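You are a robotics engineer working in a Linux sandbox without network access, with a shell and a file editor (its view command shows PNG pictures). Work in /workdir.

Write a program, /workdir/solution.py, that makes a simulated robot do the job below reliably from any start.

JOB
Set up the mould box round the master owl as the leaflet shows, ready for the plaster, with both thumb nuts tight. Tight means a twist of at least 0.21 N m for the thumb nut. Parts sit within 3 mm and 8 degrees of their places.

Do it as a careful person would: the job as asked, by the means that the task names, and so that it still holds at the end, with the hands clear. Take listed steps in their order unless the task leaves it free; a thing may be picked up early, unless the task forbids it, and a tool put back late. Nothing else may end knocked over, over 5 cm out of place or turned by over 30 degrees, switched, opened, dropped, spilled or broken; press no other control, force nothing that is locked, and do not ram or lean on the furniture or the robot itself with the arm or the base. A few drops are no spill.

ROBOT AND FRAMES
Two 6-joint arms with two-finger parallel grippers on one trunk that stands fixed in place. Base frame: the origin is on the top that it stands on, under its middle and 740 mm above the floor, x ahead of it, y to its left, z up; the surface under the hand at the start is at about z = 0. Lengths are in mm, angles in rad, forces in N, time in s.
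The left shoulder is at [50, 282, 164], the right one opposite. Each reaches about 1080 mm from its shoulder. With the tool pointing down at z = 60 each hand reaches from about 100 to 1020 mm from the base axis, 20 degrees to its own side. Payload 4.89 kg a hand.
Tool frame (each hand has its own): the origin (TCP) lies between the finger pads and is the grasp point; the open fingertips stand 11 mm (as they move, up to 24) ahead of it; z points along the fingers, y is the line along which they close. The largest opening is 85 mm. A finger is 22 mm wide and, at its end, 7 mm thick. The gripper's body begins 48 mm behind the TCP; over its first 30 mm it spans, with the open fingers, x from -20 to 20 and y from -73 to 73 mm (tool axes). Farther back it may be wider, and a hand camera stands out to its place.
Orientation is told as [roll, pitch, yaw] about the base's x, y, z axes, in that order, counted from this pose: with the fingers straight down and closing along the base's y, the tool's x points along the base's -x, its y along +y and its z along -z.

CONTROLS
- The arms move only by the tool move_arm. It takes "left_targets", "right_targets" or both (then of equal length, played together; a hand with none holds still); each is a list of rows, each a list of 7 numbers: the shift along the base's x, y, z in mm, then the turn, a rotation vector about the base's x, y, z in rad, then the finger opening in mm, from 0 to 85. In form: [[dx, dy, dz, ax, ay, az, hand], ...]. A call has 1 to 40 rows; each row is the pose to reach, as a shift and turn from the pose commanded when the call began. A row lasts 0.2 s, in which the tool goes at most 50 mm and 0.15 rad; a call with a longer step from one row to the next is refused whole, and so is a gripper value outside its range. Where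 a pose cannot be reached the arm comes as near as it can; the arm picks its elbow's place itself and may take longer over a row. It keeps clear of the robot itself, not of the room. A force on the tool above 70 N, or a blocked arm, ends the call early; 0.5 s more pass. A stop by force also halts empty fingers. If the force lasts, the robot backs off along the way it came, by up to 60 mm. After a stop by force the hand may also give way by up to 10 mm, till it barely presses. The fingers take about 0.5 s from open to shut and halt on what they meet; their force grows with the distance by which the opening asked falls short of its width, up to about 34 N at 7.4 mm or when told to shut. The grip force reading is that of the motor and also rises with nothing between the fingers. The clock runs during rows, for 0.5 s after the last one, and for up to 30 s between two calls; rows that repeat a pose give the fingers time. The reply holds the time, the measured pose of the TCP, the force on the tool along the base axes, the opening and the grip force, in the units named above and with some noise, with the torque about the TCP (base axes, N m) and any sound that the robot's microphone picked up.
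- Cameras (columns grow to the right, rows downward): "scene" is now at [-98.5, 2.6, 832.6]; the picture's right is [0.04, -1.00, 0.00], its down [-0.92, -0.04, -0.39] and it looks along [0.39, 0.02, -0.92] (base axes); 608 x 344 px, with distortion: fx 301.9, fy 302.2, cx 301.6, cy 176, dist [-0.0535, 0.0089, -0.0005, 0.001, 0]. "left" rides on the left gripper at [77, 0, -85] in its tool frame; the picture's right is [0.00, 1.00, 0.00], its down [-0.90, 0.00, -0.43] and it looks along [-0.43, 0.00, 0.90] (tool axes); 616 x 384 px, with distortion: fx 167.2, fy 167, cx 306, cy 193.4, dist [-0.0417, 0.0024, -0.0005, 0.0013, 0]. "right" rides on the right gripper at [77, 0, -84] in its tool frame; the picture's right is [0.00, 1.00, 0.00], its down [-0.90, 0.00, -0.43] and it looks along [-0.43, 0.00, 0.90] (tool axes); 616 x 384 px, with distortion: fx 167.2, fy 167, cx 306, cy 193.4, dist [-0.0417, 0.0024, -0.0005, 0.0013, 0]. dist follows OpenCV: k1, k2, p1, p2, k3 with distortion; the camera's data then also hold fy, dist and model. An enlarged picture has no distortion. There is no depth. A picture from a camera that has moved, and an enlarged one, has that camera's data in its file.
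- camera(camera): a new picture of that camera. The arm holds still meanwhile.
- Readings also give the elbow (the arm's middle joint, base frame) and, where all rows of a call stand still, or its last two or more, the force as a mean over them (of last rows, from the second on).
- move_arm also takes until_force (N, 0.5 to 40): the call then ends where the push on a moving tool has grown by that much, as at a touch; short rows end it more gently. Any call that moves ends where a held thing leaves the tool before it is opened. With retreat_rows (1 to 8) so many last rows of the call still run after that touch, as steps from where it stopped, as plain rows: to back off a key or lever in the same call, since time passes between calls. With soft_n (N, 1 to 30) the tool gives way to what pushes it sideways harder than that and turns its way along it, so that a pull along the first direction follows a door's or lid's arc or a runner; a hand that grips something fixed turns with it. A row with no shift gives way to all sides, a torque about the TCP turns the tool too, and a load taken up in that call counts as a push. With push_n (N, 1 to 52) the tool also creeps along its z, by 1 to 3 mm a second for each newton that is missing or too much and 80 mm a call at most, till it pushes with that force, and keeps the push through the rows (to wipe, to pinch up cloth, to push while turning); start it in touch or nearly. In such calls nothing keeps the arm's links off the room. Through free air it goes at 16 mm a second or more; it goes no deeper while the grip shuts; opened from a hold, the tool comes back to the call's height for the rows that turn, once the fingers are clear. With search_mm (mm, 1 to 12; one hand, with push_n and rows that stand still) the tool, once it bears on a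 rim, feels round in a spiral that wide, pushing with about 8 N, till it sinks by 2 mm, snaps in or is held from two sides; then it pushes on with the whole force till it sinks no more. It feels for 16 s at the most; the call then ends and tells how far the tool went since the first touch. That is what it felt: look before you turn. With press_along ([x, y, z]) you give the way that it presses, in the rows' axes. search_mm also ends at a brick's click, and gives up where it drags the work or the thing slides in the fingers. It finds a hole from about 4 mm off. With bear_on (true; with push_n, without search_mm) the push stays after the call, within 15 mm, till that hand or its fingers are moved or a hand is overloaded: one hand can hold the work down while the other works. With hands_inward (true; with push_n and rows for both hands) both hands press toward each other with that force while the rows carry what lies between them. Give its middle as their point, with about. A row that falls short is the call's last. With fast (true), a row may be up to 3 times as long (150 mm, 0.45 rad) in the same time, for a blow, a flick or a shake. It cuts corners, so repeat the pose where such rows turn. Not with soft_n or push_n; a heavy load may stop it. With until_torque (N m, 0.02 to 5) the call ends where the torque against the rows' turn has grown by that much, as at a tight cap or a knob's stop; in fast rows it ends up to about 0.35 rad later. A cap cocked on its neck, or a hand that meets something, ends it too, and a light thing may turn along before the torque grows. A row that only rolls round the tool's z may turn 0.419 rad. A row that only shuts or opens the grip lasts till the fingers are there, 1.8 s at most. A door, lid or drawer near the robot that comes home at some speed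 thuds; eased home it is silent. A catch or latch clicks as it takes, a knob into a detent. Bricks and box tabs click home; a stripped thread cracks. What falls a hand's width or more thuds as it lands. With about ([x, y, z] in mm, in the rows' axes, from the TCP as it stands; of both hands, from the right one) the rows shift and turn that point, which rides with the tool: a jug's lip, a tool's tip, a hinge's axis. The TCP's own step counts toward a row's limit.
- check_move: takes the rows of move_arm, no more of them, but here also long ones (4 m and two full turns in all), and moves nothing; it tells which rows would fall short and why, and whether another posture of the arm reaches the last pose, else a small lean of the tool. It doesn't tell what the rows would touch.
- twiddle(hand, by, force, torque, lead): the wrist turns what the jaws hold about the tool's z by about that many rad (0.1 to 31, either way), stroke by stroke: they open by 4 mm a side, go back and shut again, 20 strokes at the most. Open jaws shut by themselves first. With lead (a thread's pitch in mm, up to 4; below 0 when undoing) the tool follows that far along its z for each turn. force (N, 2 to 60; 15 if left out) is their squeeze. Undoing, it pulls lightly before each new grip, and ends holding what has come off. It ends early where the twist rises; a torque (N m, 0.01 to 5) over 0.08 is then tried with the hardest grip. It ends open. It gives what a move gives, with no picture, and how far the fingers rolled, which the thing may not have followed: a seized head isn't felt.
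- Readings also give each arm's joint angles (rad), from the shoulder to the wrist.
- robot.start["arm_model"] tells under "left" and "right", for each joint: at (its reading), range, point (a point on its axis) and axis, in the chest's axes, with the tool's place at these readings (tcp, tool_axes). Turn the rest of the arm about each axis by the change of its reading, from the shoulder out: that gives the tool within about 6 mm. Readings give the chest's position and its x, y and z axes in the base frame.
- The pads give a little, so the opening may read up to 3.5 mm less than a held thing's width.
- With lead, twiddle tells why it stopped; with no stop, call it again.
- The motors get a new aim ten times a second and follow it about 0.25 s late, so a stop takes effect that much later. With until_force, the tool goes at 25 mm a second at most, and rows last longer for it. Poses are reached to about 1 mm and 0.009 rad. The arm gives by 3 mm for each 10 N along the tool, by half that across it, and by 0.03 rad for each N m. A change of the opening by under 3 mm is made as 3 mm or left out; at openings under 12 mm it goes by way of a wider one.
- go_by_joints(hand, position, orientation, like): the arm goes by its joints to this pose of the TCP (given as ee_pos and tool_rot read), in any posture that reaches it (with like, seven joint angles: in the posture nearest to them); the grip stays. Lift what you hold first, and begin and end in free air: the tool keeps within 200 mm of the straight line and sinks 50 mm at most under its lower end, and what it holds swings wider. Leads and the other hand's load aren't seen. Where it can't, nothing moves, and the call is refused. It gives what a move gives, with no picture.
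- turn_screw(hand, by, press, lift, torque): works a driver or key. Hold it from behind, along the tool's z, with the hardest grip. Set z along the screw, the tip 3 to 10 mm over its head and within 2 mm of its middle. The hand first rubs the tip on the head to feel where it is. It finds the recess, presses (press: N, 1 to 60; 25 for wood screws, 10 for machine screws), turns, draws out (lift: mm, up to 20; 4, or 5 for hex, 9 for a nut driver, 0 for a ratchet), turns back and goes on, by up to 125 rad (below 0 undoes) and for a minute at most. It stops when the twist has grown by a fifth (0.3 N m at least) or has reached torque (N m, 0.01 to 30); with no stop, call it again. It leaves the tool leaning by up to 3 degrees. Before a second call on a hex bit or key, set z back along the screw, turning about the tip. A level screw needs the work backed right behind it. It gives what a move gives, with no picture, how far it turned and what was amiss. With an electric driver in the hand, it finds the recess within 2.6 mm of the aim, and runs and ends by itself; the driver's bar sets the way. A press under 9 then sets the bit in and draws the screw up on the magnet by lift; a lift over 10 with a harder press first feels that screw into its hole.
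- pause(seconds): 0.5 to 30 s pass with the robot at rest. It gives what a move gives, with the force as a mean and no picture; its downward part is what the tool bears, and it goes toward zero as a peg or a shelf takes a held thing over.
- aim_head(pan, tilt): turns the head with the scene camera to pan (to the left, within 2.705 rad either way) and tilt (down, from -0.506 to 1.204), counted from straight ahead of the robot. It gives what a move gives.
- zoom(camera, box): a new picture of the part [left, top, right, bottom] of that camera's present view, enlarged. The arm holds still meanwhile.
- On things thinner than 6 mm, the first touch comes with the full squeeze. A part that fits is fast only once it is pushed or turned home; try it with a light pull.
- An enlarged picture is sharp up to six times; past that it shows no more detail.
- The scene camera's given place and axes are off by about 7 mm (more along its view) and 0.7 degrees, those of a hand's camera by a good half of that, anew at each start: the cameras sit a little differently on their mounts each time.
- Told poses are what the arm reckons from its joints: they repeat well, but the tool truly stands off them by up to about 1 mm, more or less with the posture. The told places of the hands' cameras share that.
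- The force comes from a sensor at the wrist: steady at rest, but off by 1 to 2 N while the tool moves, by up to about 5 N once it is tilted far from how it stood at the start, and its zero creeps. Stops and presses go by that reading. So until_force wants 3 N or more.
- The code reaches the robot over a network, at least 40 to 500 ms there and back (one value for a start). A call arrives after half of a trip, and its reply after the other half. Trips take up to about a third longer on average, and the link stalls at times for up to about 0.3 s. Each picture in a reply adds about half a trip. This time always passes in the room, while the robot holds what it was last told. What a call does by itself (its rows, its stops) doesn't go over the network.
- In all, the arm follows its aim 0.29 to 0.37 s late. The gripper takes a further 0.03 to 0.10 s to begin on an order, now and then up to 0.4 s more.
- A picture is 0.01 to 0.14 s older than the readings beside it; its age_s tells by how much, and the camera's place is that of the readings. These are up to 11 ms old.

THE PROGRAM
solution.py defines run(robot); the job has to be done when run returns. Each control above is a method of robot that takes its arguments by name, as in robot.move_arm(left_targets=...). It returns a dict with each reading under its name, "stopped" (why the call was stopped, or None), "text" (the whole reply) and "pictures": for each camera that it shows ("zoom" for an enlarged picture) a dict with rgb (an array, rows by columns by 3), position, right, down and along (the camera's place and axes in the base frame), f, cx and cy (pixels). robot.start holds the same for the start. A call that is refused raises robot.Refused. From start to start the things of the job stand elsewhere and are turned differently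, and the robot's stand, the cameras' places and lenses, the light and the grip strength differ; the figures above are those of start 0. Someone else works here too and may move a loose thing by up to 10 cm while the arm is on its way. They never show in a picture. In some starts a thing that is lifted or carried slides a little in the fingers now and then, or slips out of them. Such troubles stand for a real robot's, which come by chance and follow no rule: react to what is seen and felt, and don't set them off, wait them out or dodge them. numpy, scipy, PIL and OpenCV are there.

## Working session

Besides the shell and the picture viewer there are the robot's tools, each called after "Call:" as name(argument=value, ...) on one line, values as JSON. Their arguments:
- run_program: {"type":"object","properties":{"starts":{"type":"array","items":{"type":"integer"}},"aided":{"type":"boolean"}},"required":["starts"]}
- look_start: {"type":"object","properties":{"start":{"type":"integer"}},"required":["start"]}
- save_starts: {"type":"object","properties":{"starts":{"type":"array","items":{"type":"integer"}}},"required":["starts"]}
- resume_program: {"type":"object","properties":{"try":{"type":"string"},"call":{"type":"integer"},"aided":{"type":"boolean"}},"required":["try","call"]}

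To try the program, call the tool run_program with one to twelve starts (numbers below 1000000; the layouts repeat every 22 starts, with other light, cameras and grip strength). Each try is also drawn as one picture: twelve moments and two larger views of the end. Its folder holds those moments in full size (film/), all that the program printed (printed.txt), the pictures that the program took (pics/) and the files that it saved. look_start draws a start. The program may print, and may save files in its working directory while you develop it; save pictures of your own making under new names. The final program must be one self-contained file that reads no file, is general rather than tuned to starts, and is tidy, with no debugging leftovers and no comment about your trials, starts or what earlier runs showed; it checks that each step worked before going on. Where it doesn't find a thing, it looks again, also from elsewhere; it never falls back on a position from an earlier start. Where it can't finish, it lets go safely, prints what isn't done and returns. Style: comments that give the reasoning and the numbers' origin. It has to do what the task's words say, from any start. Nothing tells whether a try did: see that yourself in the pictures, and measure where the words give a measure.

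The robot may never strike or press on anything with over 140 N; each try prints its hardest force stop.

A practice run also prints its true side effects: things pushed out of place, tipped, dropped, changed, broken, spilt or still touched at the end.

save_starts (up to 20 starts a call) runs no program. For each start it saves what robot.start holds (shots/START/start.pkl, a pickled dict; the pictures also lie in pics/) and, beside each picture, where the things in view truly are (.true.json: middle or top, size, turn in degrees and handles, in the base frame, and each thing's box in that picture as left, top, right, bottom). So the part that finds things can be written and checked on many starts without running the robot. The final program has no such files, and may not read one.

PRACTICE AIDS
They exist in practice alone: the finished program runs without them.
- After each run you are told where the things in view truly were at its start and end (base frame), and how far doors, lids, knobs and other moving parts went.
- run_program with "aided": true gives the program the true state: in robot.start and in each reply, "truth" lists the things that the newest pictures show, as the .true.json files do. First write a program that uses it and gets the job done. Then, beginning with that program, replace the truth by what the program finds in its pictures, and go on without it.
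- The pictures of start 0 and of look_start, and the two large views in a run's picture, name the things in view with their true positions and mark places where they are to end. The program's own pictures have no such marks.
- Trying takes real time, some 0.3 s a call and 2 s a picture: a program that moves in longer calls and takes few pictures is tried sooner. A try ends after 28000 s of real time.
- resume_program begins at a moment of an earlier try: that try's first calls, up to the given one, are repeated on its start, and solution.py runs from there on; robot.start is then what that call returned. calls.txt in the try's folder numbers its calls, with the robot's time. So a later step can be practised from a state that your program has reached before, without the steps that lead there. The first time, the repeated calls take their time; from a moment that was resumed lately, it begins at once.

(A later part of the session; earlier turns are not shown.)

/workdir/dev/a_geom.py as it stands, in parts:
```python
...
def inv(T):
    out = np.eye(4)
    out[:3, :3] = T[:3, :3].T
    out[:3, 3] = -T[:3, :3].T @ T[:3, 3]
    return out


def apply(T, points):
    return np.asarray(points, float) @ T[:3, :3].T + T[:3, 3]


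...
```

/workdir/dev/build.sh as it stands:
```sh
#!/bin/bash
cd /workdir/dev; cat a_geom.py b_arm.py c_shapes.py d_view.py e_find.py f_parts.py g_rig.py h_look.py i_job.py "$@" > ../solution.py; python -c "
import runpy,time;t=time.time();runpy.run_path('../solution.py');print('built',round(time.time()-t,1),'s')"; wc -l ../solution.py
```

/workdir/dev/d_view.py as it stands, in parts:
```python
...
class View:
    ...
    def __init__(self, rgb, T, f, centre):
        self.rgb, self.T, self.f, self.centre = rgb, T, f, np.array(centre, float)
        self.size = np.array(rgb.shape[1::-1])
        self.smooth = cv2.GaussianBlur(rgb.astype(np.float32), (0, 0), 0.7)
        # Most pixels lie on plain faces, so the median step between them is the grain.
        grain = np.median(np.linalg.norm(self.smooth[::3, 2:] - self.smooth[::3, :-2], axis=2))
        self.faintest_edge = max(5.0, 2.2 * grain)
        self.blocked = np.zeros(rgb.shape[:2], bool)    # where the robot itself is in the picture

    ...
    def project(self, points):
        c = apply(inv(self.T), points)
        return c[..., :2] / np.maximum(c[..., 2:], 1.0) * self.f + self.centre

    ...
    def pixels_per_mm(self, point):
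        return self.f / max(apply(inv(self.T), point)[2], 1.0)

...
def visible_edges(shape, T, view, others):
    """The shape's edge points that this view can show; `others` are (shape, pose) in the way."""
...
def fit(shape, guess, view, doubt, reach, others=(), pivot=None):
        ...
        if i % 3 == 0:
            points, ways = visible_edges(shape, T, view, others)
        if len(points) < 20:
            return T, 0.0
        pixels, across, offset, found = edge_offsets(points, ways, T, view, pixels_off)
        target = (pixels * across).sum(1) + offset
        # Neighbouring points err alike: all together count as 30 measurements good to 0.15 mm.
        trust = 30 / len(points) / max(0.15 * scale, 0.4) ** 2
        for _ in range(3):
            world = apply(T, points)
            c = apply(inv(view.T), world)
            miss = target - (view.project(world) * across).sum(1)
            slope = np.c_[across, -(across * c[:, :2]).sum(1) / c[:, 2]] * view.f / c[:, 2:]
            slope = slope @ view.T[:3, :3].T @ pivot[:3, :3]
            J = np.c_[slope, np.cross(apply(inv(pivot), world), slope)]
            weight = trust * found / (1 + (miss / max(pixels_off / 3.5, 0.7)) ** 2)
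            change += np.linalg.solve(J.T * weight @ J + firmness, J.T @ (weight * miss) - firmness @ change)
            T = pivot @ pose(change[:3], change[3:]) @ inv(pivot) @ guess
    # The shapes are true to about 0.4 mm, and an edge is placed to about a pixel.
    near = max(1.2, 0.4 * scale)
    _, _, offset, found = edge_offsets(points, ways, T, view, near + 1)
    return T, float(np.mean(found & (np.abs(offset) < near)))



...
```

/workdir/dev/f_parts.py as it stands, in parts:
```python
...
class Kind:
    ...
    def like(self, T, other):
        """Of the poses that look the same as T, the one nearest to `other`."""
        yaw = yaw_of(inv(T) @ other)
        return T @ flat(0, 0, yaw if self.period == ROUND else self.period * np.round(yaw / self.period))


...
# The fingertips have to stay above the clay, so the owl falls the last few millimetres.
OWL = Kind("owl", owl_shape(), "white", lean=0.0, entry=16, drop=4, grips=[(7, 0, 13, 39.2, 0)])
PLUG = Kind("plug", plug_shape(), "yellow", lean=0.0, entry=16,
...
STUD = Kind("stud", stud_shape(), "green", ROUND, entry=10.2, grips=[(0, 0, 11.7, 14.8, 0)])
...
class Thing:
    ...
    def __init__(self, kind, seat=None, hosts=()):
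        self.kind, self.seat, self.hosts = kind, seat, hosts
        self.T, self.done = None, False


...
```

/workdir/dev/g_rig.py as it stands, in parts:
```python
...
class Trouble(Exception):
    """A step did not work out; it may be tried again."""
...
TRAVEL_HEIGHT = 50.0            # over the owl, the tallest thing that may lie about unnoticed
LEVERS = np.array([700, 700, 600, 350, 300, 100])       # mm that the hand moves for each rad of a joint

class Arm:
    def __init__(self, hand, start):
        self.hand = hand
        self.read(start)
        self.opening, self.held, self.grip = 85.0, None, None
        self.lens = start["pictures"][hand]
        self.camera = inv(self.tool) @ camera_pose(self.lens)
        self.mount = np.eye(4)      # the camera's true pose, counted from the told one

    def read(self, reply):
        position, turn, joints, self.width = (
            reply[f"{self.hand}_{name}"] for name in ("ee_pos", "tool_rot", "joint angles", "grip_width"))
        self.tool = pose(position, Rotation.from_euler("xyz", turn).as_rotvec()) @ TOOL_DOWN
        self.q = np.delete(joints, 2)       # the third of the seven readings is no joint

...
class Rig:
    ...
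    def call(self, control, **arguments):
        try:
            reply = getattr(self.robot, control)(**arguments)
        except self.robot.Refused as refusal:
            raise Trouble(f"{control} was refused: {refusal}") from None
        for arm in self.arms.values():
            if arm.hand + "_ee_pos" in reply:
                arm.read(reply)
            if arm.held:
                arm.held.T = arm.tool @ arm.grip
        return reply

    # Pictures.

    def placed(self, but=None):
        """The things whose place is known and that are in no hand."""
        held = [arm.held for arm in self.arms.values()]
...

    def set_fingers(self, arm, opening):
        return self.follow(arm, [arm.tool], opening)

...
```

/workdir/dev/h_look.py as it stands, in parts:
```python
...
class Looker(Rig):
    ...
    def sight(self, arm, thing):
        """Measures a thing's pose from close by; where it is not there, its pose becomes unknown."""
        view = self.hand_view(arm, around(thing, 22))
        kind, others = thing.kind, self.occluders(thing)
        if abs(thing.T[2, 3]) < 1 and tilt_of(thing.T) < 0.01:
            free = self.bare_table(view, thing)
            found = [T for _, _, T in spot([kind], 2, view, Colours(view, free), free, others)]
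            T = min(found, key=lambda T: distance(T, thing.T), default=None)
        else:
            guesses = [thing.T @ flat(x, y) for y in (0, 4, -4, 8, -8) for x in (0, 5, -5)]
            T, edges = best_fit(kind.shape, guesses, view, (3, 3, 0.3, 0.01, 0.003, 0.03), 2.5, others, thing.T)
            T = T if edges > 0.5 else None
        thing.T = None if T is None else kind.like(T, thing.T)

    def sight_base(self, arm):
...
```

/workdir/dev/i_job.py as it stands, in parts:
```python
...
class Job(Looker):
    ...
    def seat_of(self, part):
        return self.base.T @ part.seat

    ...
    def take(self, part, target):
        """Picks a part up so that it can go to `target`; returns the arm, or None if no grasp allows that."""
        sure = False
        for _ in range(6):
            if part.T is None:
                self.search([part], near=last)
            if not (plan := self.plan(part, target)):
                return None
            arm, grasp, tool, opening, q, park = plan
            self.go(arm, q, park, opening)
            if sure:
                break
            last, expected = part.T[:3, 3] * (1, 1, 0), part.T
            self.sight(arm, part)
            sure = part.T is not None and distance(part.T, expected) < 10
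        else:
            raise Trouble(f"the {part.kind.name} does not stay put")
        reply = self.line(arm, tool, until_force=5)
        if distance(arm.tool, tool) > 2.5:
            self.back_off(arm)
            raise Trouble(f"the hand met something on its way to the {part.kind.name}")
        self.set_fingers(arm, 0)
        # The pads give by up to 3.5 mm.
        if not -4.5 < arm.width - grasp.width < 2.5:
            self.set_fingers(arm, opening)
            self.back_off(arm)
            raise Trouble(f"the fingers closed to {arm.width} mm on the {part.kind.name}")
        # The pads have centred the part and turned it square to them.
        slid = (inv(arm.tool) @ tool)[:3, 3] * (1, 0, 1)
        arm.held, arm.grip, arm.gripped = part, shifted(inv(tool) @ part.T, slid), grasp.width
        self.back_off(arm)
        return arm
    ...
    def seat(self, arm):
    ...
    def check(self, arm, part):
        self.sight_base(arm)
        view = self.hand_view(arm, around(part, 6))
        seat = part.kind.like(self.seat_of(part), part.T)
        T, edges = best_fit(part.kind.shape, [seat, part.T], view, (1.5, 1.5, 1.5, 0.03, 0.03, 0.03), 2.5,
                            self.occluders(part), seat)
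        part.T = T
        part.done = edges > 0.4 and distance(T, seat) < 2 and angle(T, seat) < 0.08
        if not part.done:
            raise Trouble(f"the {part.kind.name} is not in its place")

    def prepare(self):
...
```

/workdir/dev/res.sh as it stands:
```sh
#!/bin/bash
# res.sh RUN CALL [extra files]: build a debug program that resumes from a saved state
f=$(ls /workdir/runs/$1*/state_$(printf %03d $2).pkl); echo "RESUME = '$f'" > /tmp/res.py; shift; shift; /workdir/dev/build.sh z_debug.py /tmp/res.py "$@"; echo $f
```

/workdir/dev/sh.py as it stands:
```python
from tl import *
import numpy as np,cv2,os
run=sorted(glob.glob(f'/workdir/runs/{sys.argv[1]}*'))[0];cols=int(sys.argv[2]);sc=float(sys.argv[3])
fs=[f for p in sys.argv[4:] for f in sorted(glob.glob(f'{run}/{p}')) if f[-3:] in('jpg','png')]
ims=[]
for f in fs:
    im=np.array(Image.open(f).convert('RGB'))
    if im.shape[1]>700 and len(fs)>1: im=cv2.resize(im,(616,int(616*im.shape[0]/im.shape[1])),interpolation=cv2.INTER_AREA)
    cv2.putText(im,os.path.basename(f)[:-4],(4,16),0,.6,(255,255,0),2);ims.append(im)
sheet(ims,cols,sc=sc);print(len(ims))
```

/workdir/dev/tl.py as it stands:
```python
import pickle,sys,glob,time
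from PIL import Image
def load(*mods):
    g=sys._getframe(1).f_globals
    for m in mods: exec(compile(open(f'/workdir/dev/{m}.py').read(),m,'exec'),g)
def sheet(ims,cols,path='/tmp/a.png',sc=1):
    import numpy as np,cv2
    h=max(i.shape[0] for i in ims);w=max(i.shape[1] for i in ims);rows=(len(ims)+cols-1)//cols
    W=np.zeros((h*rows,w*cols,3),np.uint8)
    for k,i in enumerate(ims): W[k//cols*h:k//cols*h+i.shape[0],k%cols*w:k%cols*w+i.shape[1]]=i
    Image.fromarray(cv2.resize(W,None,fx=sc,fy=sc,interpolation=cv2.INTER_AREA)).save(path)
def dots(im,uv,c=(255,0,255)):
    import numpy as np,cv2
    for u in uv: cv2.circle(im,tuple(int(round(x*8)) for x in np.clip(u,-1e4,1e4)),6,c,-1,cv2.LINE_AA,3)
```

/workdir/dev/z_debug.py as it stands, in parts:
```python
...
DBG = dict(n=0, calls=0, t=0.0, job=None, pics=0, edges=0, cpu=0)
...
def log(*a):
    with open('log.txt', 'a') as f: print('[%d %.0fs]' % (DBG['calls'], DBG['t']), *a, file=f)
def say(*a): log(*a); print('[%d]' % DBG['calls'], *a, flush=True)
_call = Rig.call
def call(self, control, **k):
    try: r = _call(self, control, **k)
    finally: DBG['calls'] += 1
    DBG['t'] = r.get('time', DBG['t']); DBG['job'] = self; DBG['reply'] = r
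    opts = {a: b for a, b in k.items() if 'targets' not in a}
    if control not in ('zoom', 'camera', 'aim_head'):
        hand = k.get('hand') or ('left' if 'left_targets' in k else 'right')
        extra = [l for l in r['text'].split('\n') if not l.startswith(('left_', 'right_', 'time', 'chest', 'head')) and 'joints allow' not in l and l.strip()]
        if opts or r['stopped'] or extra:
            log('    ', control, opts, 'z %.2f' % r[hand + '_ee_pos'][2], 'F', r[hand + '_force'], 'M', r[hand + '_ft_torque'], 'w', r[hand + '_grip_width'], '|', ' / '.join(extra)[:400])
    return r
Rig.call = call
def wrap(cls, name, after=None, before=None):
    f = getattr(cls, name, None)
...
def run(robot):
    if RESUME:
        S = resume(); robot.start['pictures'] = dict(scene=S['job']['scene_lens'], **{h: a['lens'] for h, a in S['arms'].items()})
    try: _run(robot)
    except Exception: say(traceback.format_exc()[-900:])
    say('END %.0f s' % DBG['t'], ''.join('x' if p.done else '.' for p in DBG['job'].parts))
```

```bash
cd /workdir/dev; cat ../runs/009*/log.txt | head -70 | cut -c1-220; python sh.py 009 4 0.75 'd0[6-9]*'
```

```text
[11 1s] survey 2.6s found 18 missing ['claw']
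[24 39s] calib [ 1.42  2.66 -6.73] [-2.5  -0.53  5.49] tilt [ 1.23 -0.69] rms 0.18 max 0.52 n 5
[24 39s] table [ -74.15 -553.2   747.68  647.61] base [303.35  74.79] -94.1
[33 39s] survey 0.4s found [] missing ['claw']
[44 64s] calib [ 0.18 -0.36 -4.99] [-9.33 -5.08 -0.26] tilt [ 0.21 -0.47] rms 0.16 max 0.40 n 5
[53 64s] survey 0.5s found [('claw', 115, -291)] missing []
[53 64s] plan 0.2s 0 clay half [ 265. -185.    0.] ('right', 'lean', 0.0, 'open', 39, 'park', [-0.45, 1.6])
[55 69s]   sight clay half (0.16 -3.15 -0.00 | -0 -0 -0) q 0.90
[55 69s] plan 0.2s 0 clay half [ 262. -186.   -0.] ('right', 'lean', 0.0, 'open', 39, 'park', [-0.45, 1.6])
[57 74s]      move_arm {'until_force': 5} z 28.00 F [-0.4, -0.1, 0.6] M [-0.02, -0.07, 0.03] w 39.3 | 
[61 80s]   base (0.52 -2.51 0.01 | 1 -1 -1) z 0.01 e 0.92
[62 80s]   held (-0.15 0.47 -0.39 | -1 -4 5) e 0.95 w 23.1 off seat (-0.96 2.14 39.64 | 0 9 0)
[64 82s]   base (0.21 -0.12 -0.17 | -1 0 0) z -0.16 e 0.93
[65 82s]   held (0.32 -0.08 0.01 | -0 -0 -1) e 0.99 w 23.1 off seat (0.35 0.37 19.78 | 2 -1 1)
[67 86s]      move_arm {'until_force': 5} z 49.50 F [-0.6, -0.6, 0.9] M [0.05, -0.06, 0.0] w 23.1 | stopped in row 2 (right hand): the force on the tool changed by as much as was asked; the commanded pose now lies on the
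[67 86s]   let go at (-0.30 -0.48 0.08 | 2 -1 1)
[70 88s]   base (-0.06 -0.31 0.01 | 1 -0 0) z -0.15 e 0.95
[71 88s] CHECK 0 clay half True (-0.25 -0.66 0.38 | -4 -2 -1) e 0.98
[71 88s] plan 0.3s 1 clay half [ 240. -207.    0.] ('right', 'lean', 0.0, 'open', 41, 'park', [-0.45, 1.6])
[73 93s]   sight clay half (-0.12 -3.02 -0.00 | 0 -0 -0) q 0.96
[73 93s] plan 0.3s 1 clay half [ 237. -207.    0.] ('right', 'lean', 0.0, 'open', 41, 'park', [-0.45, 1.6])
[75 98s]      move_arm {'until_force': 5} z 27.20 F [-0.4, -0.1, 0.3] M [0.01, -0.07, 0.0] w 41.2 | 
[79 105s]   base (-0.11 0.42 -0.10 | -1 1 -1) z -0.24 e 0.99
[80 105s]   held (0.05 0.95 0.13 | -2 1 -10) e 0.99 w 25.6 off seat (-0.76 -0.77 38.76 | 0 -1 6)
[82 107s]   base (-0.12 -0.22 0.26 | -0 -0 0) z 0.02 e 1.00
[83 107s]   held (-0.09 0.09 -0.02 | 0 0 -1) e 0.99 w 25.6 off seat (0.21 0.24 19.93 | 1 -1 6)
[85 109s]      move_arm {'until_force': 5} z 64.90 F [-0.7, 0.2, -0.2] M [-0.02, -0.1, 0.0] w 25.6 | stopped in row 1 (right hand): the force on the tool changed by as much as was asked; the commanded pose now lies on th
[86 115s]      move_arm {'push_n': 10, 'search_mm': 3, 'press_along': [0, 0, -1]} z 49.20 F [-1.0, -0.3, -0.1] M [0.05, -0.11, 0.01] w 25.6 | the right tool went since the first touch: [-1.1, -0.1, -14.7] / stopped in ro
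[86 115s]   let go at (0.12 -1.01 0.13 | -1 -11 -3)
[89 118s]   base (0.20 0.22 -0.06 | 0 -0 -0) z -0.04 e 0.96
[90 118s] CHECK 1 clay half True (-0.19 -0.50 0.18 | 1 -1 7) e 0.98
[90 118s] plan 0.1s 2 owl [ 356. -112.    0.] ('right', 'lean', 0.0, 'open', 55.2, 'park', [-0.45, 1.6])
[93 126s]   sight owl (-0.82 2.45 0.00 | -0 0 -22) q 0.66
[93 126s] plan 0.1s 2 owl [ 354. -112.    0.] ('right', 'lean', 0.0, 'open', 55.2, 'park', [-0.45, 1.6])
[95 131s]      move_arm {'until_force': 5} z 36.00 F [-0.3, 0.1, 0.6] M [-0.02, -0.04, 0.04] w 55.6 | 
[97 134s]      move_arm {} z 105.40 F [-0.4, -0.2, 0.3] M [0.01, -0.06, -0.01] w 0.0 | stopped in row 3 (right hand): the held thing left the tool; the commanded pose is now the measured one
[97 134s] TROUBLE the right arm did not get there: stopped in row 3 (right hand): the held thing left the tool; the commanded pose is now the measured one
[97 134s] e(part, self.seat_of(part)))
              ~~~~~~~~~^^^^^^^^^^^^^^^^^^^^^^^^^^
  File "solution.py", line 1560, in g
    r = f(self, *a, **k); return r
  File "solution.py", line 1463, in take
    self.back_off(arm)
    ~~~~~~~~~~~~~^^^^^
  File "solution.py", line 1467, in back_off
    self.move(arm, shifted(arm.tool, -HOVER * arm.tool[:3, 2] if way is None else way))
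    ~~~~~~~~~^^^^^^^^^^^^^^^^^^^^^^^^^^^^^^^^^^^^^^^^^^^^^^^^^^^^^^^^^^^^^^^^^^^^^^^^^^
  File "solution.py", line 1056, in move
    self.arrive(arm, goal, self.line(arm, goal, **options))
    ~~~~~~~~~~~^^^^^^^^^^^^^^^^^^^^^^^^^^^^^^^^^^^^^^^^^^^^
  File "solution.py", line 1052, in arrive
    raise Trouble(f"the {arm.hand} arm did not get there: {reply['stopped']}")
<run_path>.Trouble: the right arm did not get there: stopped in row 3 (right hand): the held thing left the tool; the commanded pose is now the measured one

[97 134s] END 134 s xx..............
14
```

View /tmp/a.png

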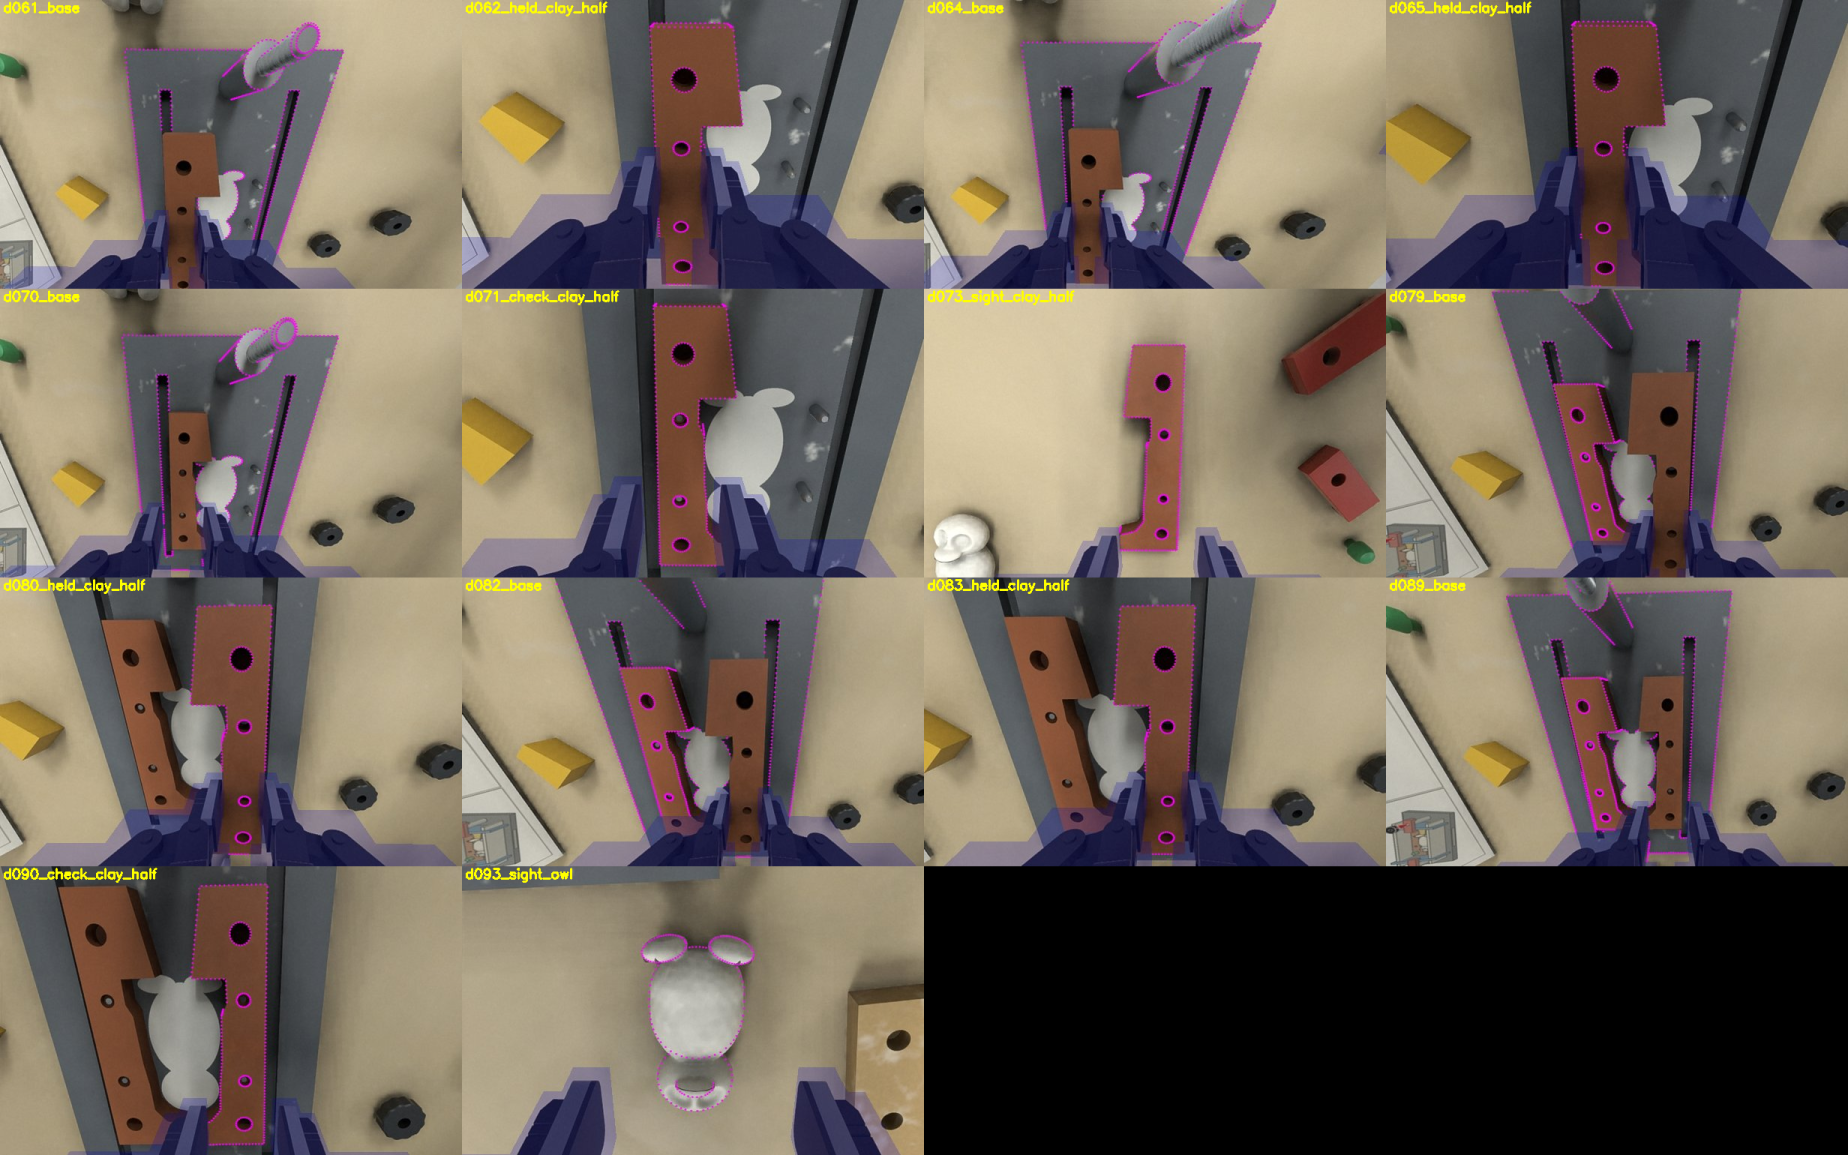

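```bash
cd /workdir/dev; cat >> tl.py <<'E'
def dview(run,call):
    """the saved debug view of a call; needs a_geom..d_view loaded in the caller"""
    import numpy as np,cv2
    g=sys._getframe(1).f_globals
    f=sorted(glob.glob(f'/workdir/runs/{run}*/d{call:03d}_*.pkl'))[0]; d=pickle.load(open(f,'rb'))
    v=g['View'](cv2.imdecode(d['png'],1)[...,::-1].copy(),d['T'],d['f'],d['centre'])
    v.blocked=np.unpackbits(d['blocked'])[:v.blocked.size].reshape(v.blocked.shape)>0
    return v,d
E
cat > t2.py <<'E'
from tl import *
load('a_geom','b_arm','c_shapes','d_view')
for a in (61,64,70,79,82,89):
    A,_=dview('009',a);B,_=dview('009',a+1)
    s=A.f/B.f
    W=np.float32([[s,0,A.centre[0]-s*B.centre[0]],[0,s,A.centre[1]-s*B.centre[1]]]);W0=W.copy()
    ga,gb=[cv2.cvtColor(x.rgb,cv2.COLOR_RGB2GRAY).astype(np.float32) for x in (A,B)]
    gb=cv2.GaussianBlur(gb,(0,0),0.6/s*np.sqrt(1-s*s)+.01)
    c,W=cv2.findTransformECC(gb,ga,W,cv2.MOTION_AFFINE,(3,100,1e-6),None,1)
    m=np.array([308,192,1.])
    print(a,'f',A.f,B.f,'cc %.4f'%c,'shift in A px',((W-W0)@m).round(3),'expected if centre-0.5: %.3f'%(-0.5*(1-s)),'scale',(W[:,:2]/s).round(4).ravel(), np.abs(A.T-B.T).max().round(4))
E
python t2.py
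```

```text
61 f 227.6 363.9 cc 0.9984 shift in A px [-0.12  -0.097] expected if centre-0.5: -0.187 scale [ 9.9980e-01 -1.0000e-04 -1.0000e-04  1.0004e+00] 0.1003
64 f 216.5 368.4 cc 0.9987 shift in A px [-0.161 -0.067] expected if centre-0.5: -0.206 scale [ 1.0002e+00  3.0000e-04 -1.0000e-04  1.0000e+00] 0.0998
70 f 244.6 465.2 cc 0.9982 shift in A px [-0.17  -0.109] expected if centre-0.5: -0.237 scale [ 9.9960e-01 -2.0000e-04 -3.0000e-04  1.0006e+00] 0.1006
79 f 234.9 284.5 cc 0.9972 shift in A px [-0.159 -0.116] expected if centre-0.5: -0.087 scale [1.0002e+00 2.0000e-04 2.0000e-04 1.0005e+00] 0.0012
82 f 220.6 284.5 cc 0.9989 shift in A px [-0.032 -0.091] expected if centre-0.5: -0.112 scale [ 0.9996 -0.      0.      1.    ] 0.0995
89 f 237.1 402.7 cc 0.9986 shift in A px [-0.226 -0.001] expected if centre-0.5: -0.206 scale [9.992e-01 1.000e-04 1.000e-04 9.992e-01] 0.1
```

```bash
cd /workdir/dev; python - <<'E'
s=open('d_view.py').read()
s=s.replace('''        self.rgb, self.T, self.f, self.centre = rgb, T, f, np.array(centre, float)
''','''        # The told centre counts from the picture's corner; pixel indices count from a pixel's middle.
        self.rgb, self.T, self.f, self.centre = rgb, T, f, np.array(centre) - 0.5
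''')
open('d_view.py','w').write(s)
s=open('tl.py').read()
s=s.replace("d['f'],d['centre'])","d['f'],d['centre']+0.5)")
open('tl.py','w').write(s)
s=open('f_parts.py').read()
s=s.replace('''drop=4, grips=[(7, 0, 13, 39.2, 0)])''','''drop=6.5, grips=[(9, 0, 10, 39.2, 0)])''')
s=s.replace('''        self.T, self.done = None, False
''','''        self.T, self.done, self.last_place = None, False, None

    def lose(self):
        self.last_place, self.T, self.done = self.T[:3, 3] * (1, 1, 0), None, False
''')
open('f_parts.py','w').write(s)
s=open('g_rig.py').read()
s=s.replace('''                arm.held.T = arm.tool @ arm.grip
        return reply
''','''                arm.held.T = arm.tool @ arm.grip
                if arm.width < arm.gripped - PAD_GIVE:
                    part, arm.held = arm.held, None
                    part.lose()
                    raise Trouble(f"the {part.kind.name} slipped out of the hand")
        return reply
''')
s=s.replace('''LEVERS =''','''PAD_GIVE = 4.5                  # the opening is told to read up to 3.5 mm under a held thing's width
LEVERS =''')
s=s.replace('''self.opening, self.held, self.grip = 85.0, None, None''','''self.opening, self.held, self.grip, self.gripped = 85.0, None, None, 0.0''')
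open('g_rig.py','w').write(s)
s=open('h_look.py').read()
s=s.replace('''        thing.T = None if T is None else kind.like(T, thing.T)
''','''        if T is None:
            thing.lose()
        else:
            thing.T = kind.like(T, thing.T)
''')
open('h_look.py','w').write(s)
s=open('i_job.py').read()
s=s.replace('near=last)','near=part.last_place)').replace('''            last, expected = part.T[:3, 3] * (1, 1, 0), part.T
''','''            expected = part.T
''')
s=s.replace('''        # The pads give by up to 3.5 mm.
        if not -4.5 <''','''        if not -PAD_GIVE <''')
s=s.replace('''            if not part.done:
                self.seat(self.take(part, self.seat_of(part)))
''','''            for _ in range(3):
                if part.done:
                    break
                try:
                    self.seat(self.take(part, self.seat_of(part)))
                except Trouble:
                    if part.T is not None:
                        raise
''')
open('i_job.py','w').write(s)
s=open('z_debug.py').read()
s=s.replace('''_call = Rig.call
def call(self, control, **k):
    try: r = _call(self, control, **k)
    finally: DBG['calls'] += 1
    DBG['t'] = r.get('time', DBG['t']); DBG['job'] = self; DBG['reply'] = r
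''','''class Spy:
    def __init__(self, robot): self.robot, self.start, self.Refused = robot, robot.start, robot.Refused
    def __getattr__(self, control): return lambda **k: call(self.robot, control, **k)
_rig_init = Rig.__init__
def rig_init(self, robot): _rig_init(self, Spy(robot)); DBG['job'] = self
Rig.__init__ = rig_init
def call(robot, control, **k):
    try: r = getattr(robot, control)(**k)
    finally: DBG['calls'] += 1
    DBG['t'] = r.get('time', DBG['t']); DBG['reply'] = r
''').replace('''Rig.call = call
''','''''').replace("' / '.join(extra)[:400])","' / '.join(extra).replace('; the commanded pose', '#').split('#')[0].replace('the force on the tool changed by as much as was asked', 'TOUCH')[:400])")
s=s.replace('''wrap(Job, 'let_go\'''','''wrap(Rig, 'set_fingers', lambda self, s, r, arm, o: o < arm.width - 3 and log('  grip', arm.width, DBG['reply'][arm.hand + '_gripper_force'], DBG['reply'][arm.hand + '_force']))
wrap(Job, 'let_go\'''')
s=s.replace("say(traceback.format_exc()[-900:])","log(traceback.format_exc()); say(traceback.format_exc().strip().split('\\n')[-1])")
open('z_debug.py','w').write(s)
E
ls ../runs/009*/state*; ./res.sh 009 90
```

```text
../runs/009_start0/state_053.pkl
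../runs/009_start0/state_071.pkl
../runs/009_start0/state_090.pkl
built 1.5 s
1660 ../solution.py
/workdir/runs/009_start0/state_090.pkl
```

Call:
resume_program(try="009_start0", call=90, aided=true)

```text
start 0: the program ran to its end; ended at 410 s after 182 calls; force stops 0; side effects: none; picture: runs/010_start0/film.png
truly, at the start (base frame, mm): mould base middle [301.0, 74.0, 57.0], turned -94.0 degrees; long mould board middle [295.0, 342.0, 41.0], turned -115.0 degrees; short mould board middle [212.0, 380.0, 37.0], turned -115.0 degrees; long mould board middle [337.0, 322.0, 41.0], turned -115.0 degrees; short mould board middle [253.0, 361.0, 37.0], turned -115.0 degrees; clay bed half middle [216.0, -210.0, 8.0], turned -83.0 degrees; clay bed half middle [285.0, -185.0, 8.0], turned -89.0 degrees; master owl middle [355.0, -113.0, 19.0], turned 82.0 degrees; pouring plug middle [445.0, 65.0, 13.0], turned 127.0 degrees; register stud middle [40.0, -158.0, 12.0], turned -24.0 degrees; register stud middle [502.0, -321.0, 12.0], turned -68.0 degrees; register stud middle [376.0, -366.0, 12.0], turned 93.0 degrees; register stud middle [467.0, -50.0, 12.0], turned -55.0 degrees; clamp claw middle [112.0, -291.0, 9.0], turned 42.0 degrees; clamp claw middle [77.0, -210.0, 9.0], turned -37.0 degrees; thumb nut middle [98.0, 123.0, 9.0], turned -179.0 degrees
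truly, at the end (base frame, mm): mould base middle [301.0, 74.0, 57.0], turned -94.0 degrees; long mould board middle [252.0, 77.0, 49.0], turned -94.0 degrees; short mould board middle [212.0, 380.0, 37.0], turned -115.0 degrees; long mould board middle [352.0, 70.0, 49.0], turned 86.0 degrees; short mould board middle [297.0, -1.0, 53.0], turned 176.0 degrees; clay bed half middle [279.0, 76.0, 30.0], turned -94.0 degrees; clay bed half middle [324.0, 73.0, 30.0], turned -94.0 degrees; master owl middle [303.0, 87.0, 41.0], turned -92.0 degrees; pouring plug middle [298.0, 24.0, 35.0], turned -94.0 degrees; register stud middle [338.0, 126.0, 40.0], turned 52.0 degrees; register stud middle [331.0, 22.0, 40.0], turned -26.0 degrees; register stud middle [272.0, 130.0, 40.0], turned 165.0 degrees; register stud middle [265.0, 27.0, 40.0], turned -59.0 degrees; clamp claw middle [112.0, -291.0, 9.0], turned 42.0 degrees; clamp claw middle [77.0, -210.0, 9.0], turned -37.0 degrees; thumb nut middle [98.0, 123.0, 9.0], turned -179.0 degrees
[97] TROUBLE the owl slipped out of the hand
[272] AttributeError: 'NoneType' object has no attribute 'held'
[272] END 409 s xxxxxxxxxxx.....
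```

```bash
cd /workdir/dev; cat ../runs/010*/log.txt | grep -v "^.*plan 0" | sed 's/move_arm //; s/stopped in //' | cut -c1-190 | grep -v " base (" | head -120
```

```text
[93 126s]   sight owl (-1.04 1.69 0.00 | 0 0 -16) q 0.64
[95 131s]      {'until_force': 5} z 33.20 F [0.1, -0.2, 0.7] M [0.04, 0.02, 0.03] w 55.6 | 
[96 133s]   grip 40.7 33.5 [-0.6, -0.8, 1.0]
[97 134s]      {} z 103.70 F [-0.7, 0.2, -0.5] M [-0.04, -0.09, -0.01] w 4.4 | row 3 (right hand): the held thing left the tool
[97 134s] TROUBLE the owl slipped out of the hand
[97 134s] look_at [ 353.27 -112.15    0.  ]
[99 136s] survey 0.2s found [('owl', 360, -99)] missing []
[101 138s]   sight owl (-0.07 0.08 0.00 | 0 0 5) q 0.65
[103 143s]      {'until_force': 5} z 33.00 F [-0.3, 0.2, 0.3] M [-0.03, -0.06, -0.01] w 54.8 | 
[104 144s]   grip 40.7 33.5 [0.3, -0.3, 0.0]
[109 154s]   held (0.74 0.99 -1.79 | -0 9 1) e 0.79 w 40.7 off seat (1.85 -0.81 48.81 | 0 -11 -7)
[112 156s]   held (0.72 -0.06 -0.58 | 2 11 -2) e 0.73 w 40.7 off seat (0.43 0.71 22.49 | 0 -14 5)
[114 160s]      {'until_force': 5} z 60.40 F [-0.8, -0.1, 0.4] M [-0.03, -0.17, -0.01] w 40.7 | row 2 (right hand): TOUCH
[114 160s]   let go at (0.34 -0.31 7.24 | 0 -5 -4)
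[118 162s] CHECK 2 owl True (-0.96 0.62 0.88 | 13 9 46) e 0.76
[120 168s]   sight plug (0.79 1.88 -0.00 | -0 -0 1) q 0.99
[122 173s]      {'until_force': 5} z 42.00 F [-0.6, -0.4, -0.1] M [0.07, -0.09, 0.01] w 41.6 | 
[123 174s]   grip 25.2 32.8 [-0.3, -0.2, 0.5]
[128 183s]   held (-2.46 1.32 2.49 | -0 87 -13) e 0.98 w 25.2 off seat (0.94 -1.05 38.65 | 1 -84 15)
[131 184s]   held (0.10 -0.37 -0.19 | 1 2 -1) e 0.87 w 25.2 off seat (0.16 0.23 21.49 | 4 -0 1)
[133 188s]      {'until_force': 5} z 66.70 F [-0.6, -0.4, 0.4] M [0.06, -0.07, 0.01] w 25.2 | row 2 (right hand): TOUCH
[133 188s]   let go at (-0.10 0.41 0.40 | 4 -2 1)
[137 190s] CHECK 3 plug True (-0.02 0.10 0.09 | -0 -1 1) e 1.00
[139 194s]   sight stud (-3.18 0.25 -0.00 | -0 -0 0) q 0.83
[141 199s]      {'until_force': 5} z 36.90 F [-0.5, -0.5, 0.0] M [0.07, -0.06, 0.02] w 30.0 | 
[142 201s]   grip 14.7 33.8 [0.0, 0.2, 0.0]
[146 206s]   held (-0.22 -0.09 0.78 | -1 -22 -0) e 0.83 w 14.7 off seat (1.38 1.37 35.01 | 23 -2 0)
[149 208s]   held (-0.47 0.31 0.39 | -0 -2 -0) e 0.85 w 14.7 off seat (-0.06 0.68 15.46 | 3 -2 0)
[151 212s]      {'until_force': 5} z 64.70 F [-0.4, -0.5, 0.4] M [0.09, -0.04, 0.01] w 14.7 | row 2 (right hand): TOUCH
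[151 212s]   let go at (-0.36 -0.06 -1.34 | -6 7 0)
[155 214s] CHECK 4 stud True (-0.31 -0.38 -1.74 | -14 7 0) e 0.86
[157 219s]   sight stud (-2.53 -0.87 0.00 | -0 -0 0) q 0.83
[159 224s]      {'until_force': 5} z 36.80 F [-0.1, 0.1, 0.4] M [0.0, -0.03, 0.01] w 31.3 | 
[160 225s]   grip 14.5 33.5 [-0.1, 0.0, 0.3]
[164 230s]   held (-0.97 0.23 2.73 | -0 -38 -0) e 0.78 w 14.5 off seat (-0.78 2.66 33.34 | 39 15 -0)
[167 232s]   held (-0.72 0.06 0.17 | 0 15 0) e 0.84 w 14.5 off seat (-0.49 -0.41 15.69 | -15 -10 -0)
[169 235s]      {'until_force': 5} z 74.90 F [0.1, 0.4, 0.8] M [-0.01, -0.01, 0.02] w 14.5 | row 1 (right hand): TOUCH
[170 239s]      {'push_n': 10, 'search_mm': 3, 'press_along': [0, 0, -1]} z 65.10 F [-0.6, -0.9, 0.9] M [0.1, -0.04, 0.01] w 14.5 | the right tool went since the first touch: [-1.7, -0.8, -9
[170 239s]   let go at (-1.27 0.70 -2.48 | -1 4 0)
[174 242s] CHECK 5 stud True (-0.17 -0.89 -0.70 | -16 -9 -0) e 0.82
[176 246s]   sight stud (-2.99 -0.35 -0.00 | -0 0 0) q 0.86
[178 252s]      {'until_force': 5} z 36.90 F [0.0, -0.5, 0.5] M [0.06, -0.02, 0.0] w 31.3 | 
[179 253s]   grip 14.5 33.8 [-0.3, -0.3, 0.5]
[184 260s]   held (-1.37 -0.44 2.68 | 2 -36 0) e 0.78 w 14.5 off seat (-0.14 2.78 32.42 | 33 1 -0)
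[187 262s]   held (-0.66 0.47 -0.06 | -1 20 -1) e 0.82 w 14.5 off seat (0.11 -0.42 16.06 | -17 0 0)
[189 265s]      {'until_force': 5} z 75.00 F [-0.3, -1.0, 1.3] M [0.14, -0.05, 0.02] w 14.5 | row 1 (right hand): TOUCH
[190 271s]      {'push_n': 10, 'search_mm': 3, 'press_along': [0, 0, -1]} z 64.90 F [-0.8, -1.2, 1.1] M [0.14, -0.11, 0.0] w 14.5 | the right tool went since the first touch: [-2.5, -1.0, -1
[190 271s]   let go at (-1.00 2.10 -2.82 | -0 0 0)
[194 273s] CHECK 6 stud True (-0.77 0.07 -0.53 | -23 -0 -0) e 0.85
[197 280s]   sight stud (-1.75 -0.36 -0.00 | -0 0 -0) q 0.85
[199 286s]      {'until_force': 5} z 36.40 F [-0.5, -0.7, 0.0] M [0.09, -0.1, 0.01] w 31.3 | 
[200 287s]   grip 14.7 33.7 [-0.3, -0.7, 0.3]
[204 292s]   held (0.23 0.15 0.89 | -1 -23 -0) e 0.82 w 14.7 off seat (0.03 0.04 34.49 | 1 -20 0)
[207 294s]   held (-0.41 0.01 0.54 | 0 -3 0) e 0.85 w 14.7 off seat (1.11 0.35 15.46 | 1 -6 0)
[209 297s]      {'until_force': 5} z 74.30 F [-0.4, -0.4, 1.3] M [0.06, -0.11, 0.0] w 14.7 | row 1 (right hand): TOUCH
[210 301s]      {'push_n': 10, 'search_mm': 3, 'press_along': [0, 0, -1]} z 64.40 F [-1.0, 0.2, 0.7] M [0.0, -0.17, 0.02] w 14.7 | the right tool went since the first touch: [0.0, -1.3, -9.9
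[210 301s]   let go at (0.26 -1.06 -1.24 | -1 3 0)
[214 304s] CHECK 7 stud True (-0.15 -0.98 -1.46 | 1 12 -0) e 0.84
[216 308s]   sight long board (1.24 -2.45 -0.03 | 1 1 1) q 0.97
[218 314s]      {'until_force': 5} z 78.10 F [-0.8, -1.0, 0.3] M [0.15, -0.13, -0.01] w 25.2 | 
[219 315s]   grip 8.0 33.6 [-0.2, -1.1, 0.5]
[224 324s]   held (0.18 -0.60 -0.23 | 1 -7 -0) e 0.97 w 8.0 off seat (0.43 0.58 49.03 | -2 5 -2)
[227 326s]   held (0.19 -0.14 0.01 | -0 -3 -0) e 0.98 w 8.0 off seat (0.16 0.40 30.35 | -2 -3 -2)
[229 329s]      {'until_force': 5} z 86.50 F [-0.2, -0.9, 0.0] M [0.12, -0.04, 0.01] w 8.0 | row 2 (right hand): TOUCH
[229 329s]   let go at (-0.66 0.12 0.43 | -2 8 -4)
[233 332s] CHECK 8 long board True (-0.48 -0.03 0.84 | -1 8 -3) e 0.99
[235 338s]   sight long board (1.07 -2.57 -0.04 | 0 -0 -0) q 0.97
[237 344s]      {'until_force': 5} z 78.40 F [0.0, -0.9, -0.3] M [0.13, 0.01, 0.02] w 23.9 | 
[238 345s]   grip 8.0 33.6 [-0.1, -0.5, -0.4]
[242 350s]   held (0.04 0.80 -0.02 | -4 4 -0) e 0.97 w 8.0 off seat (0.93 -0.86 49.42 | -3 -7 -1)
[245 352s]   held (-0.23 0.39 -0.05 | 0 -2 -1) e 0.97 w 8.0 off seat (0.02 -0.96 29.84 | -4 0 -1)
[247 355s]      {'until_force': 5} z 87.00 F [-0.3, -0.5, -1.0] M [0.08, -0.06, -0.01] w 8.0 | row 2 (right hand): TOUCH
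[247 355s]   let go at (-0.28 -0.26 0.44 | -3 1 -1)
[251 358s] CHECK 9 long board True (0.48 -0.02 -0.25 | 3 -13 -1) e 0.98
[254 363s]   sight short board (0.99 -2.59 0.04 | 0 1 -0) q 1.00
[256 369s]      {'until_force': 5} z 71.30 F [-0.5, -0.8, -0.2] M [0.12, -0.09, -0.01] w 23.9 | 
[257 370s]   grip 8.0 33.2 [-0.8, -0.8, 0.5]
[261 376s]   held (-0.33 0.40 0.04 | -1 59 -2) e 0.99 w 8.0 off seat (3.67 -0.23 85.41 | -1 -63 5)
[264 377s]   held (-0.35 0.06 0.17 | -1 2 1) e 0.99 w 8.0 off seat (-0.34 0.12 67.87 | -4 5 -2)
[266 383s]      {'until_force': 5} z 89.30 F [-0.9, -0.9, -0.7] M [0.14, -0.12, -0.01] w 8.0 | row 3 (right hand): TOUCH
[267 389s]      {'push_n': 10, 'search_mm': 3, 'press_along': [0, 0, -1]} z 89.20 F [1.0, -0.4, 0.6] M [0.22, -0.08, 0.03] w 8.0 | the right tool went since the first touch: [-2.5, -1.0, 0.6
[268 406s]      {'push_n': 10, 'search_mm': 3, 'press_along': [0, 0, -1]} z 88.20 F [-4.7, 1.7, 9.6] M [0.18, 0.45, 0.21] w 8.0 | the right tool went since the first touch: [2.3, -1.0, -0.6]
[268 406s]   let go at (-0.66 1.87 0.51 | -3 -1 -6)
[272 409s] CHECK 10 short board True (-0.08 0.91 0.93 | -0 -5 0) e 0.96
[272 409s] Traceback (most recent call last):
  File "solution.py", line 1657, in run
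    try: _run(robot)
         ~~~~^^^^^^^
  File "solution.py", line 1544, in run
    Job(robot).run()
    ~~~~~~~~~~~~~~^^
  File "solution.py", line 1537, in run
    self.seat(self.take(part, self.seat_of(part)))
    ~~~~~~~~~^^^^^^^^^^^^^^^^^^^^^^^^^^^^^^^^^^^^^
  File "solution.py", line 1487, in seat
    part, kind = arm.held, arm.held.kind
                 ^^^^^^^^
AttributeError: 'NoneType' object has no attribute 'held'

[272 409s] AttributeError: 'NoneType' object has no attribute 'held'
[272 409s] END 409 s xxxxxxxxxxx.....
```

```bash
cd /workdir/dev; python sh.py 010 4 0.75 'd099*' 'd112*' 'd118*' 'd131*' 'd137*' 'd149*' 'd167*' 'd174*' 'd214*' 'd216*' 'd226*' 'd227*' 'd251*' 'd263*' 'd264*' 'd272*'
```

```text
16
```

View /tmp/a.png

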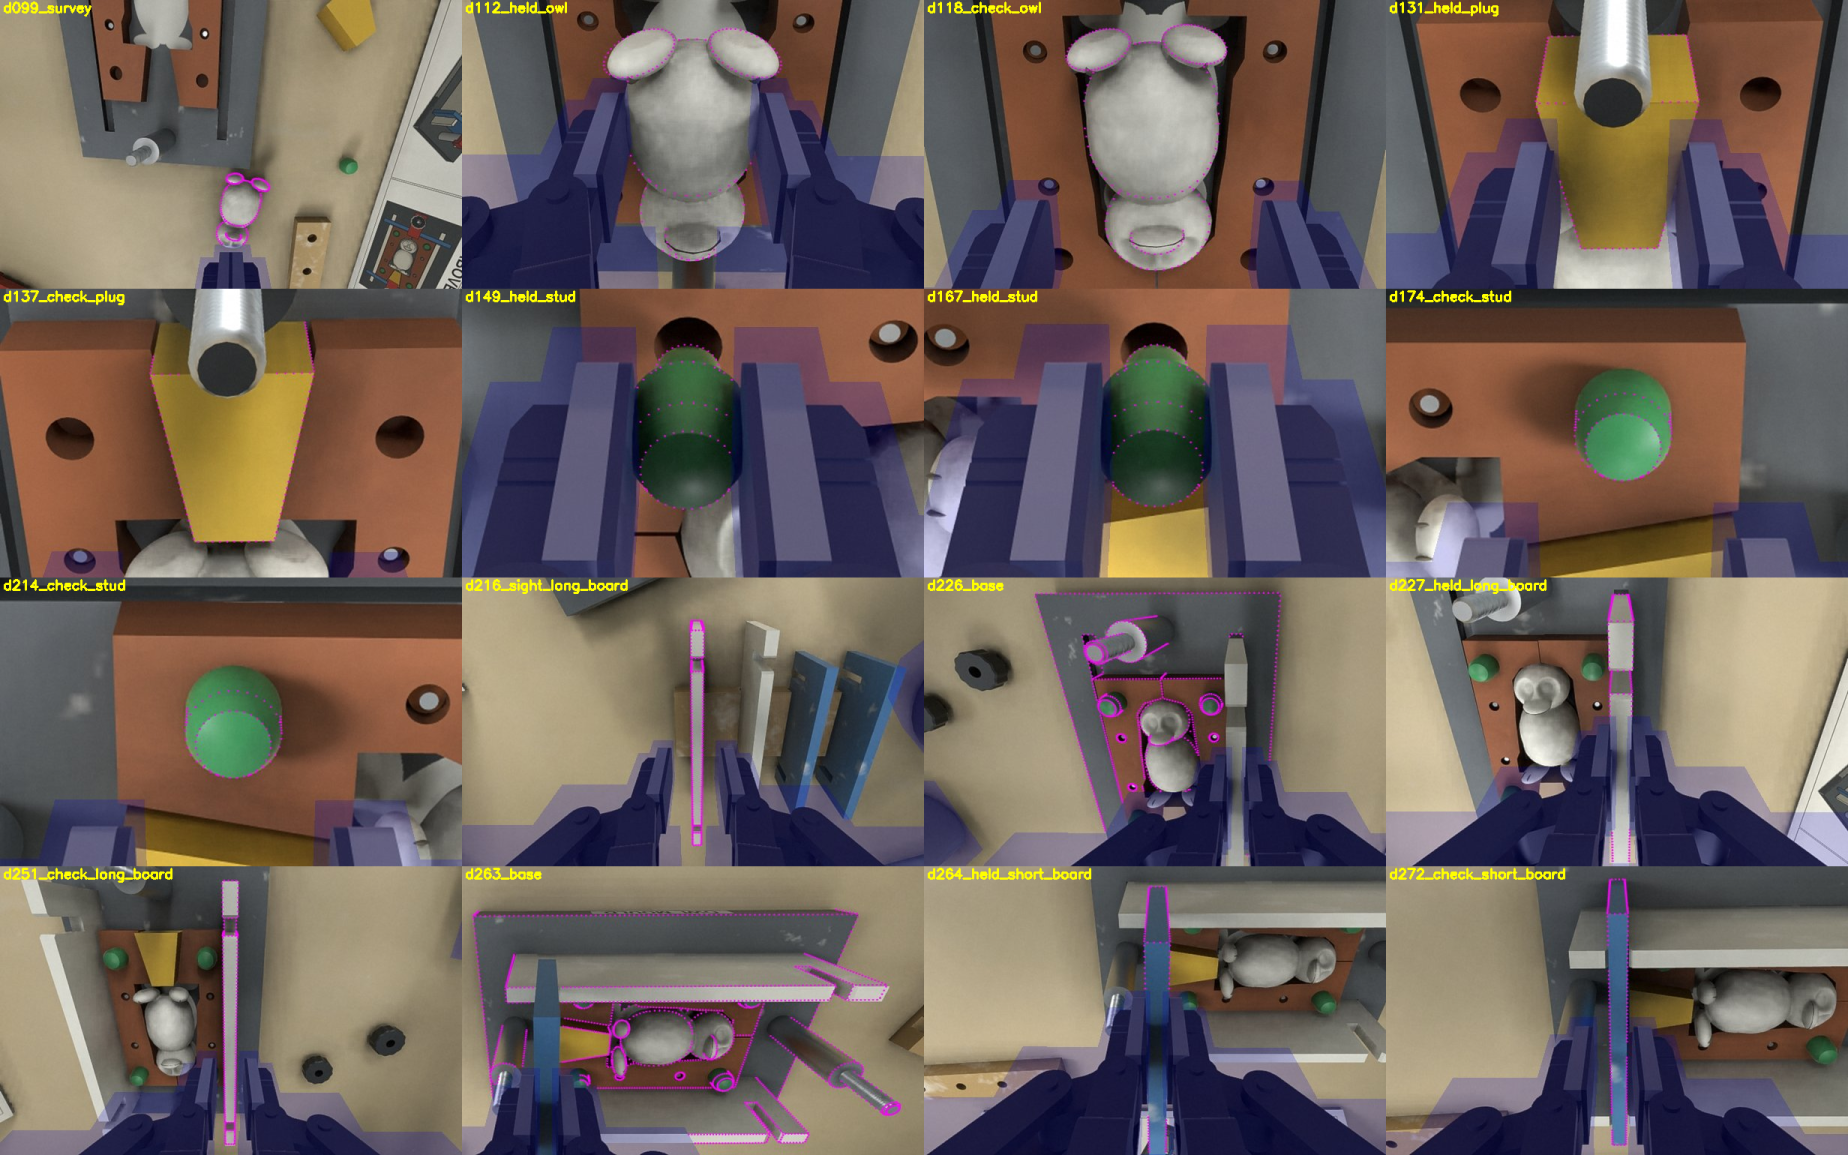

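```bash
cd /workdir/dev; cat > t3.py <<'E'
from tl import *
load('a_geom','b_arm','c_shapes','d_view','e_find','f_parts')
ims=[]
for c in (139,146,149,155,157,164):
    v,d=dview('010',c); T=d['before'][d['focus'][0]] if c in (146,164) else d['things'][d['focus'][0]][1]
    u=v.project(apply(T,[0,0,12])); s=v.pixels_per_mm(T[:3,3]); k=22/s
    M=np.float32([[k,0,260-k*u[0]],[0,k,260-k*u[1]]])
    im=cv2.warpAffine((255*(v.rgb/255.)**.6).astype(np.uint8),M,(520,520),flags=cv2.INTER_CUBIC)
    P,_=visible_edges(STUD.shape,T,v,[]); dots(im,v.project(apply(T,P))@M[:,:2].T+M[:,2]); ims.append(im); print(c,s,apply(inv(T),v.eye))
sheet(ims,3)
E
python t3.py
```

```text
139 5.355037234861011 [  2.47671822 -79.06254672 195.14871367]
146 9.836648416208734 [ 3.36991374e-02 -7.83236728e+01  1.25824655e+02]
149 9.705407936788506 [-2.93817017e-02 -7.69294964e+01  1.29096679e+02]
155 8.022887223321359 [ -0.18435405 -78.37675484 178.56076389]
157 4.677732580870455 [ 41.02254025 -67.30059162 196.15121623]
164 9.811742494115805 [ 39.01326477 -67.96404004 126.26001794]
```

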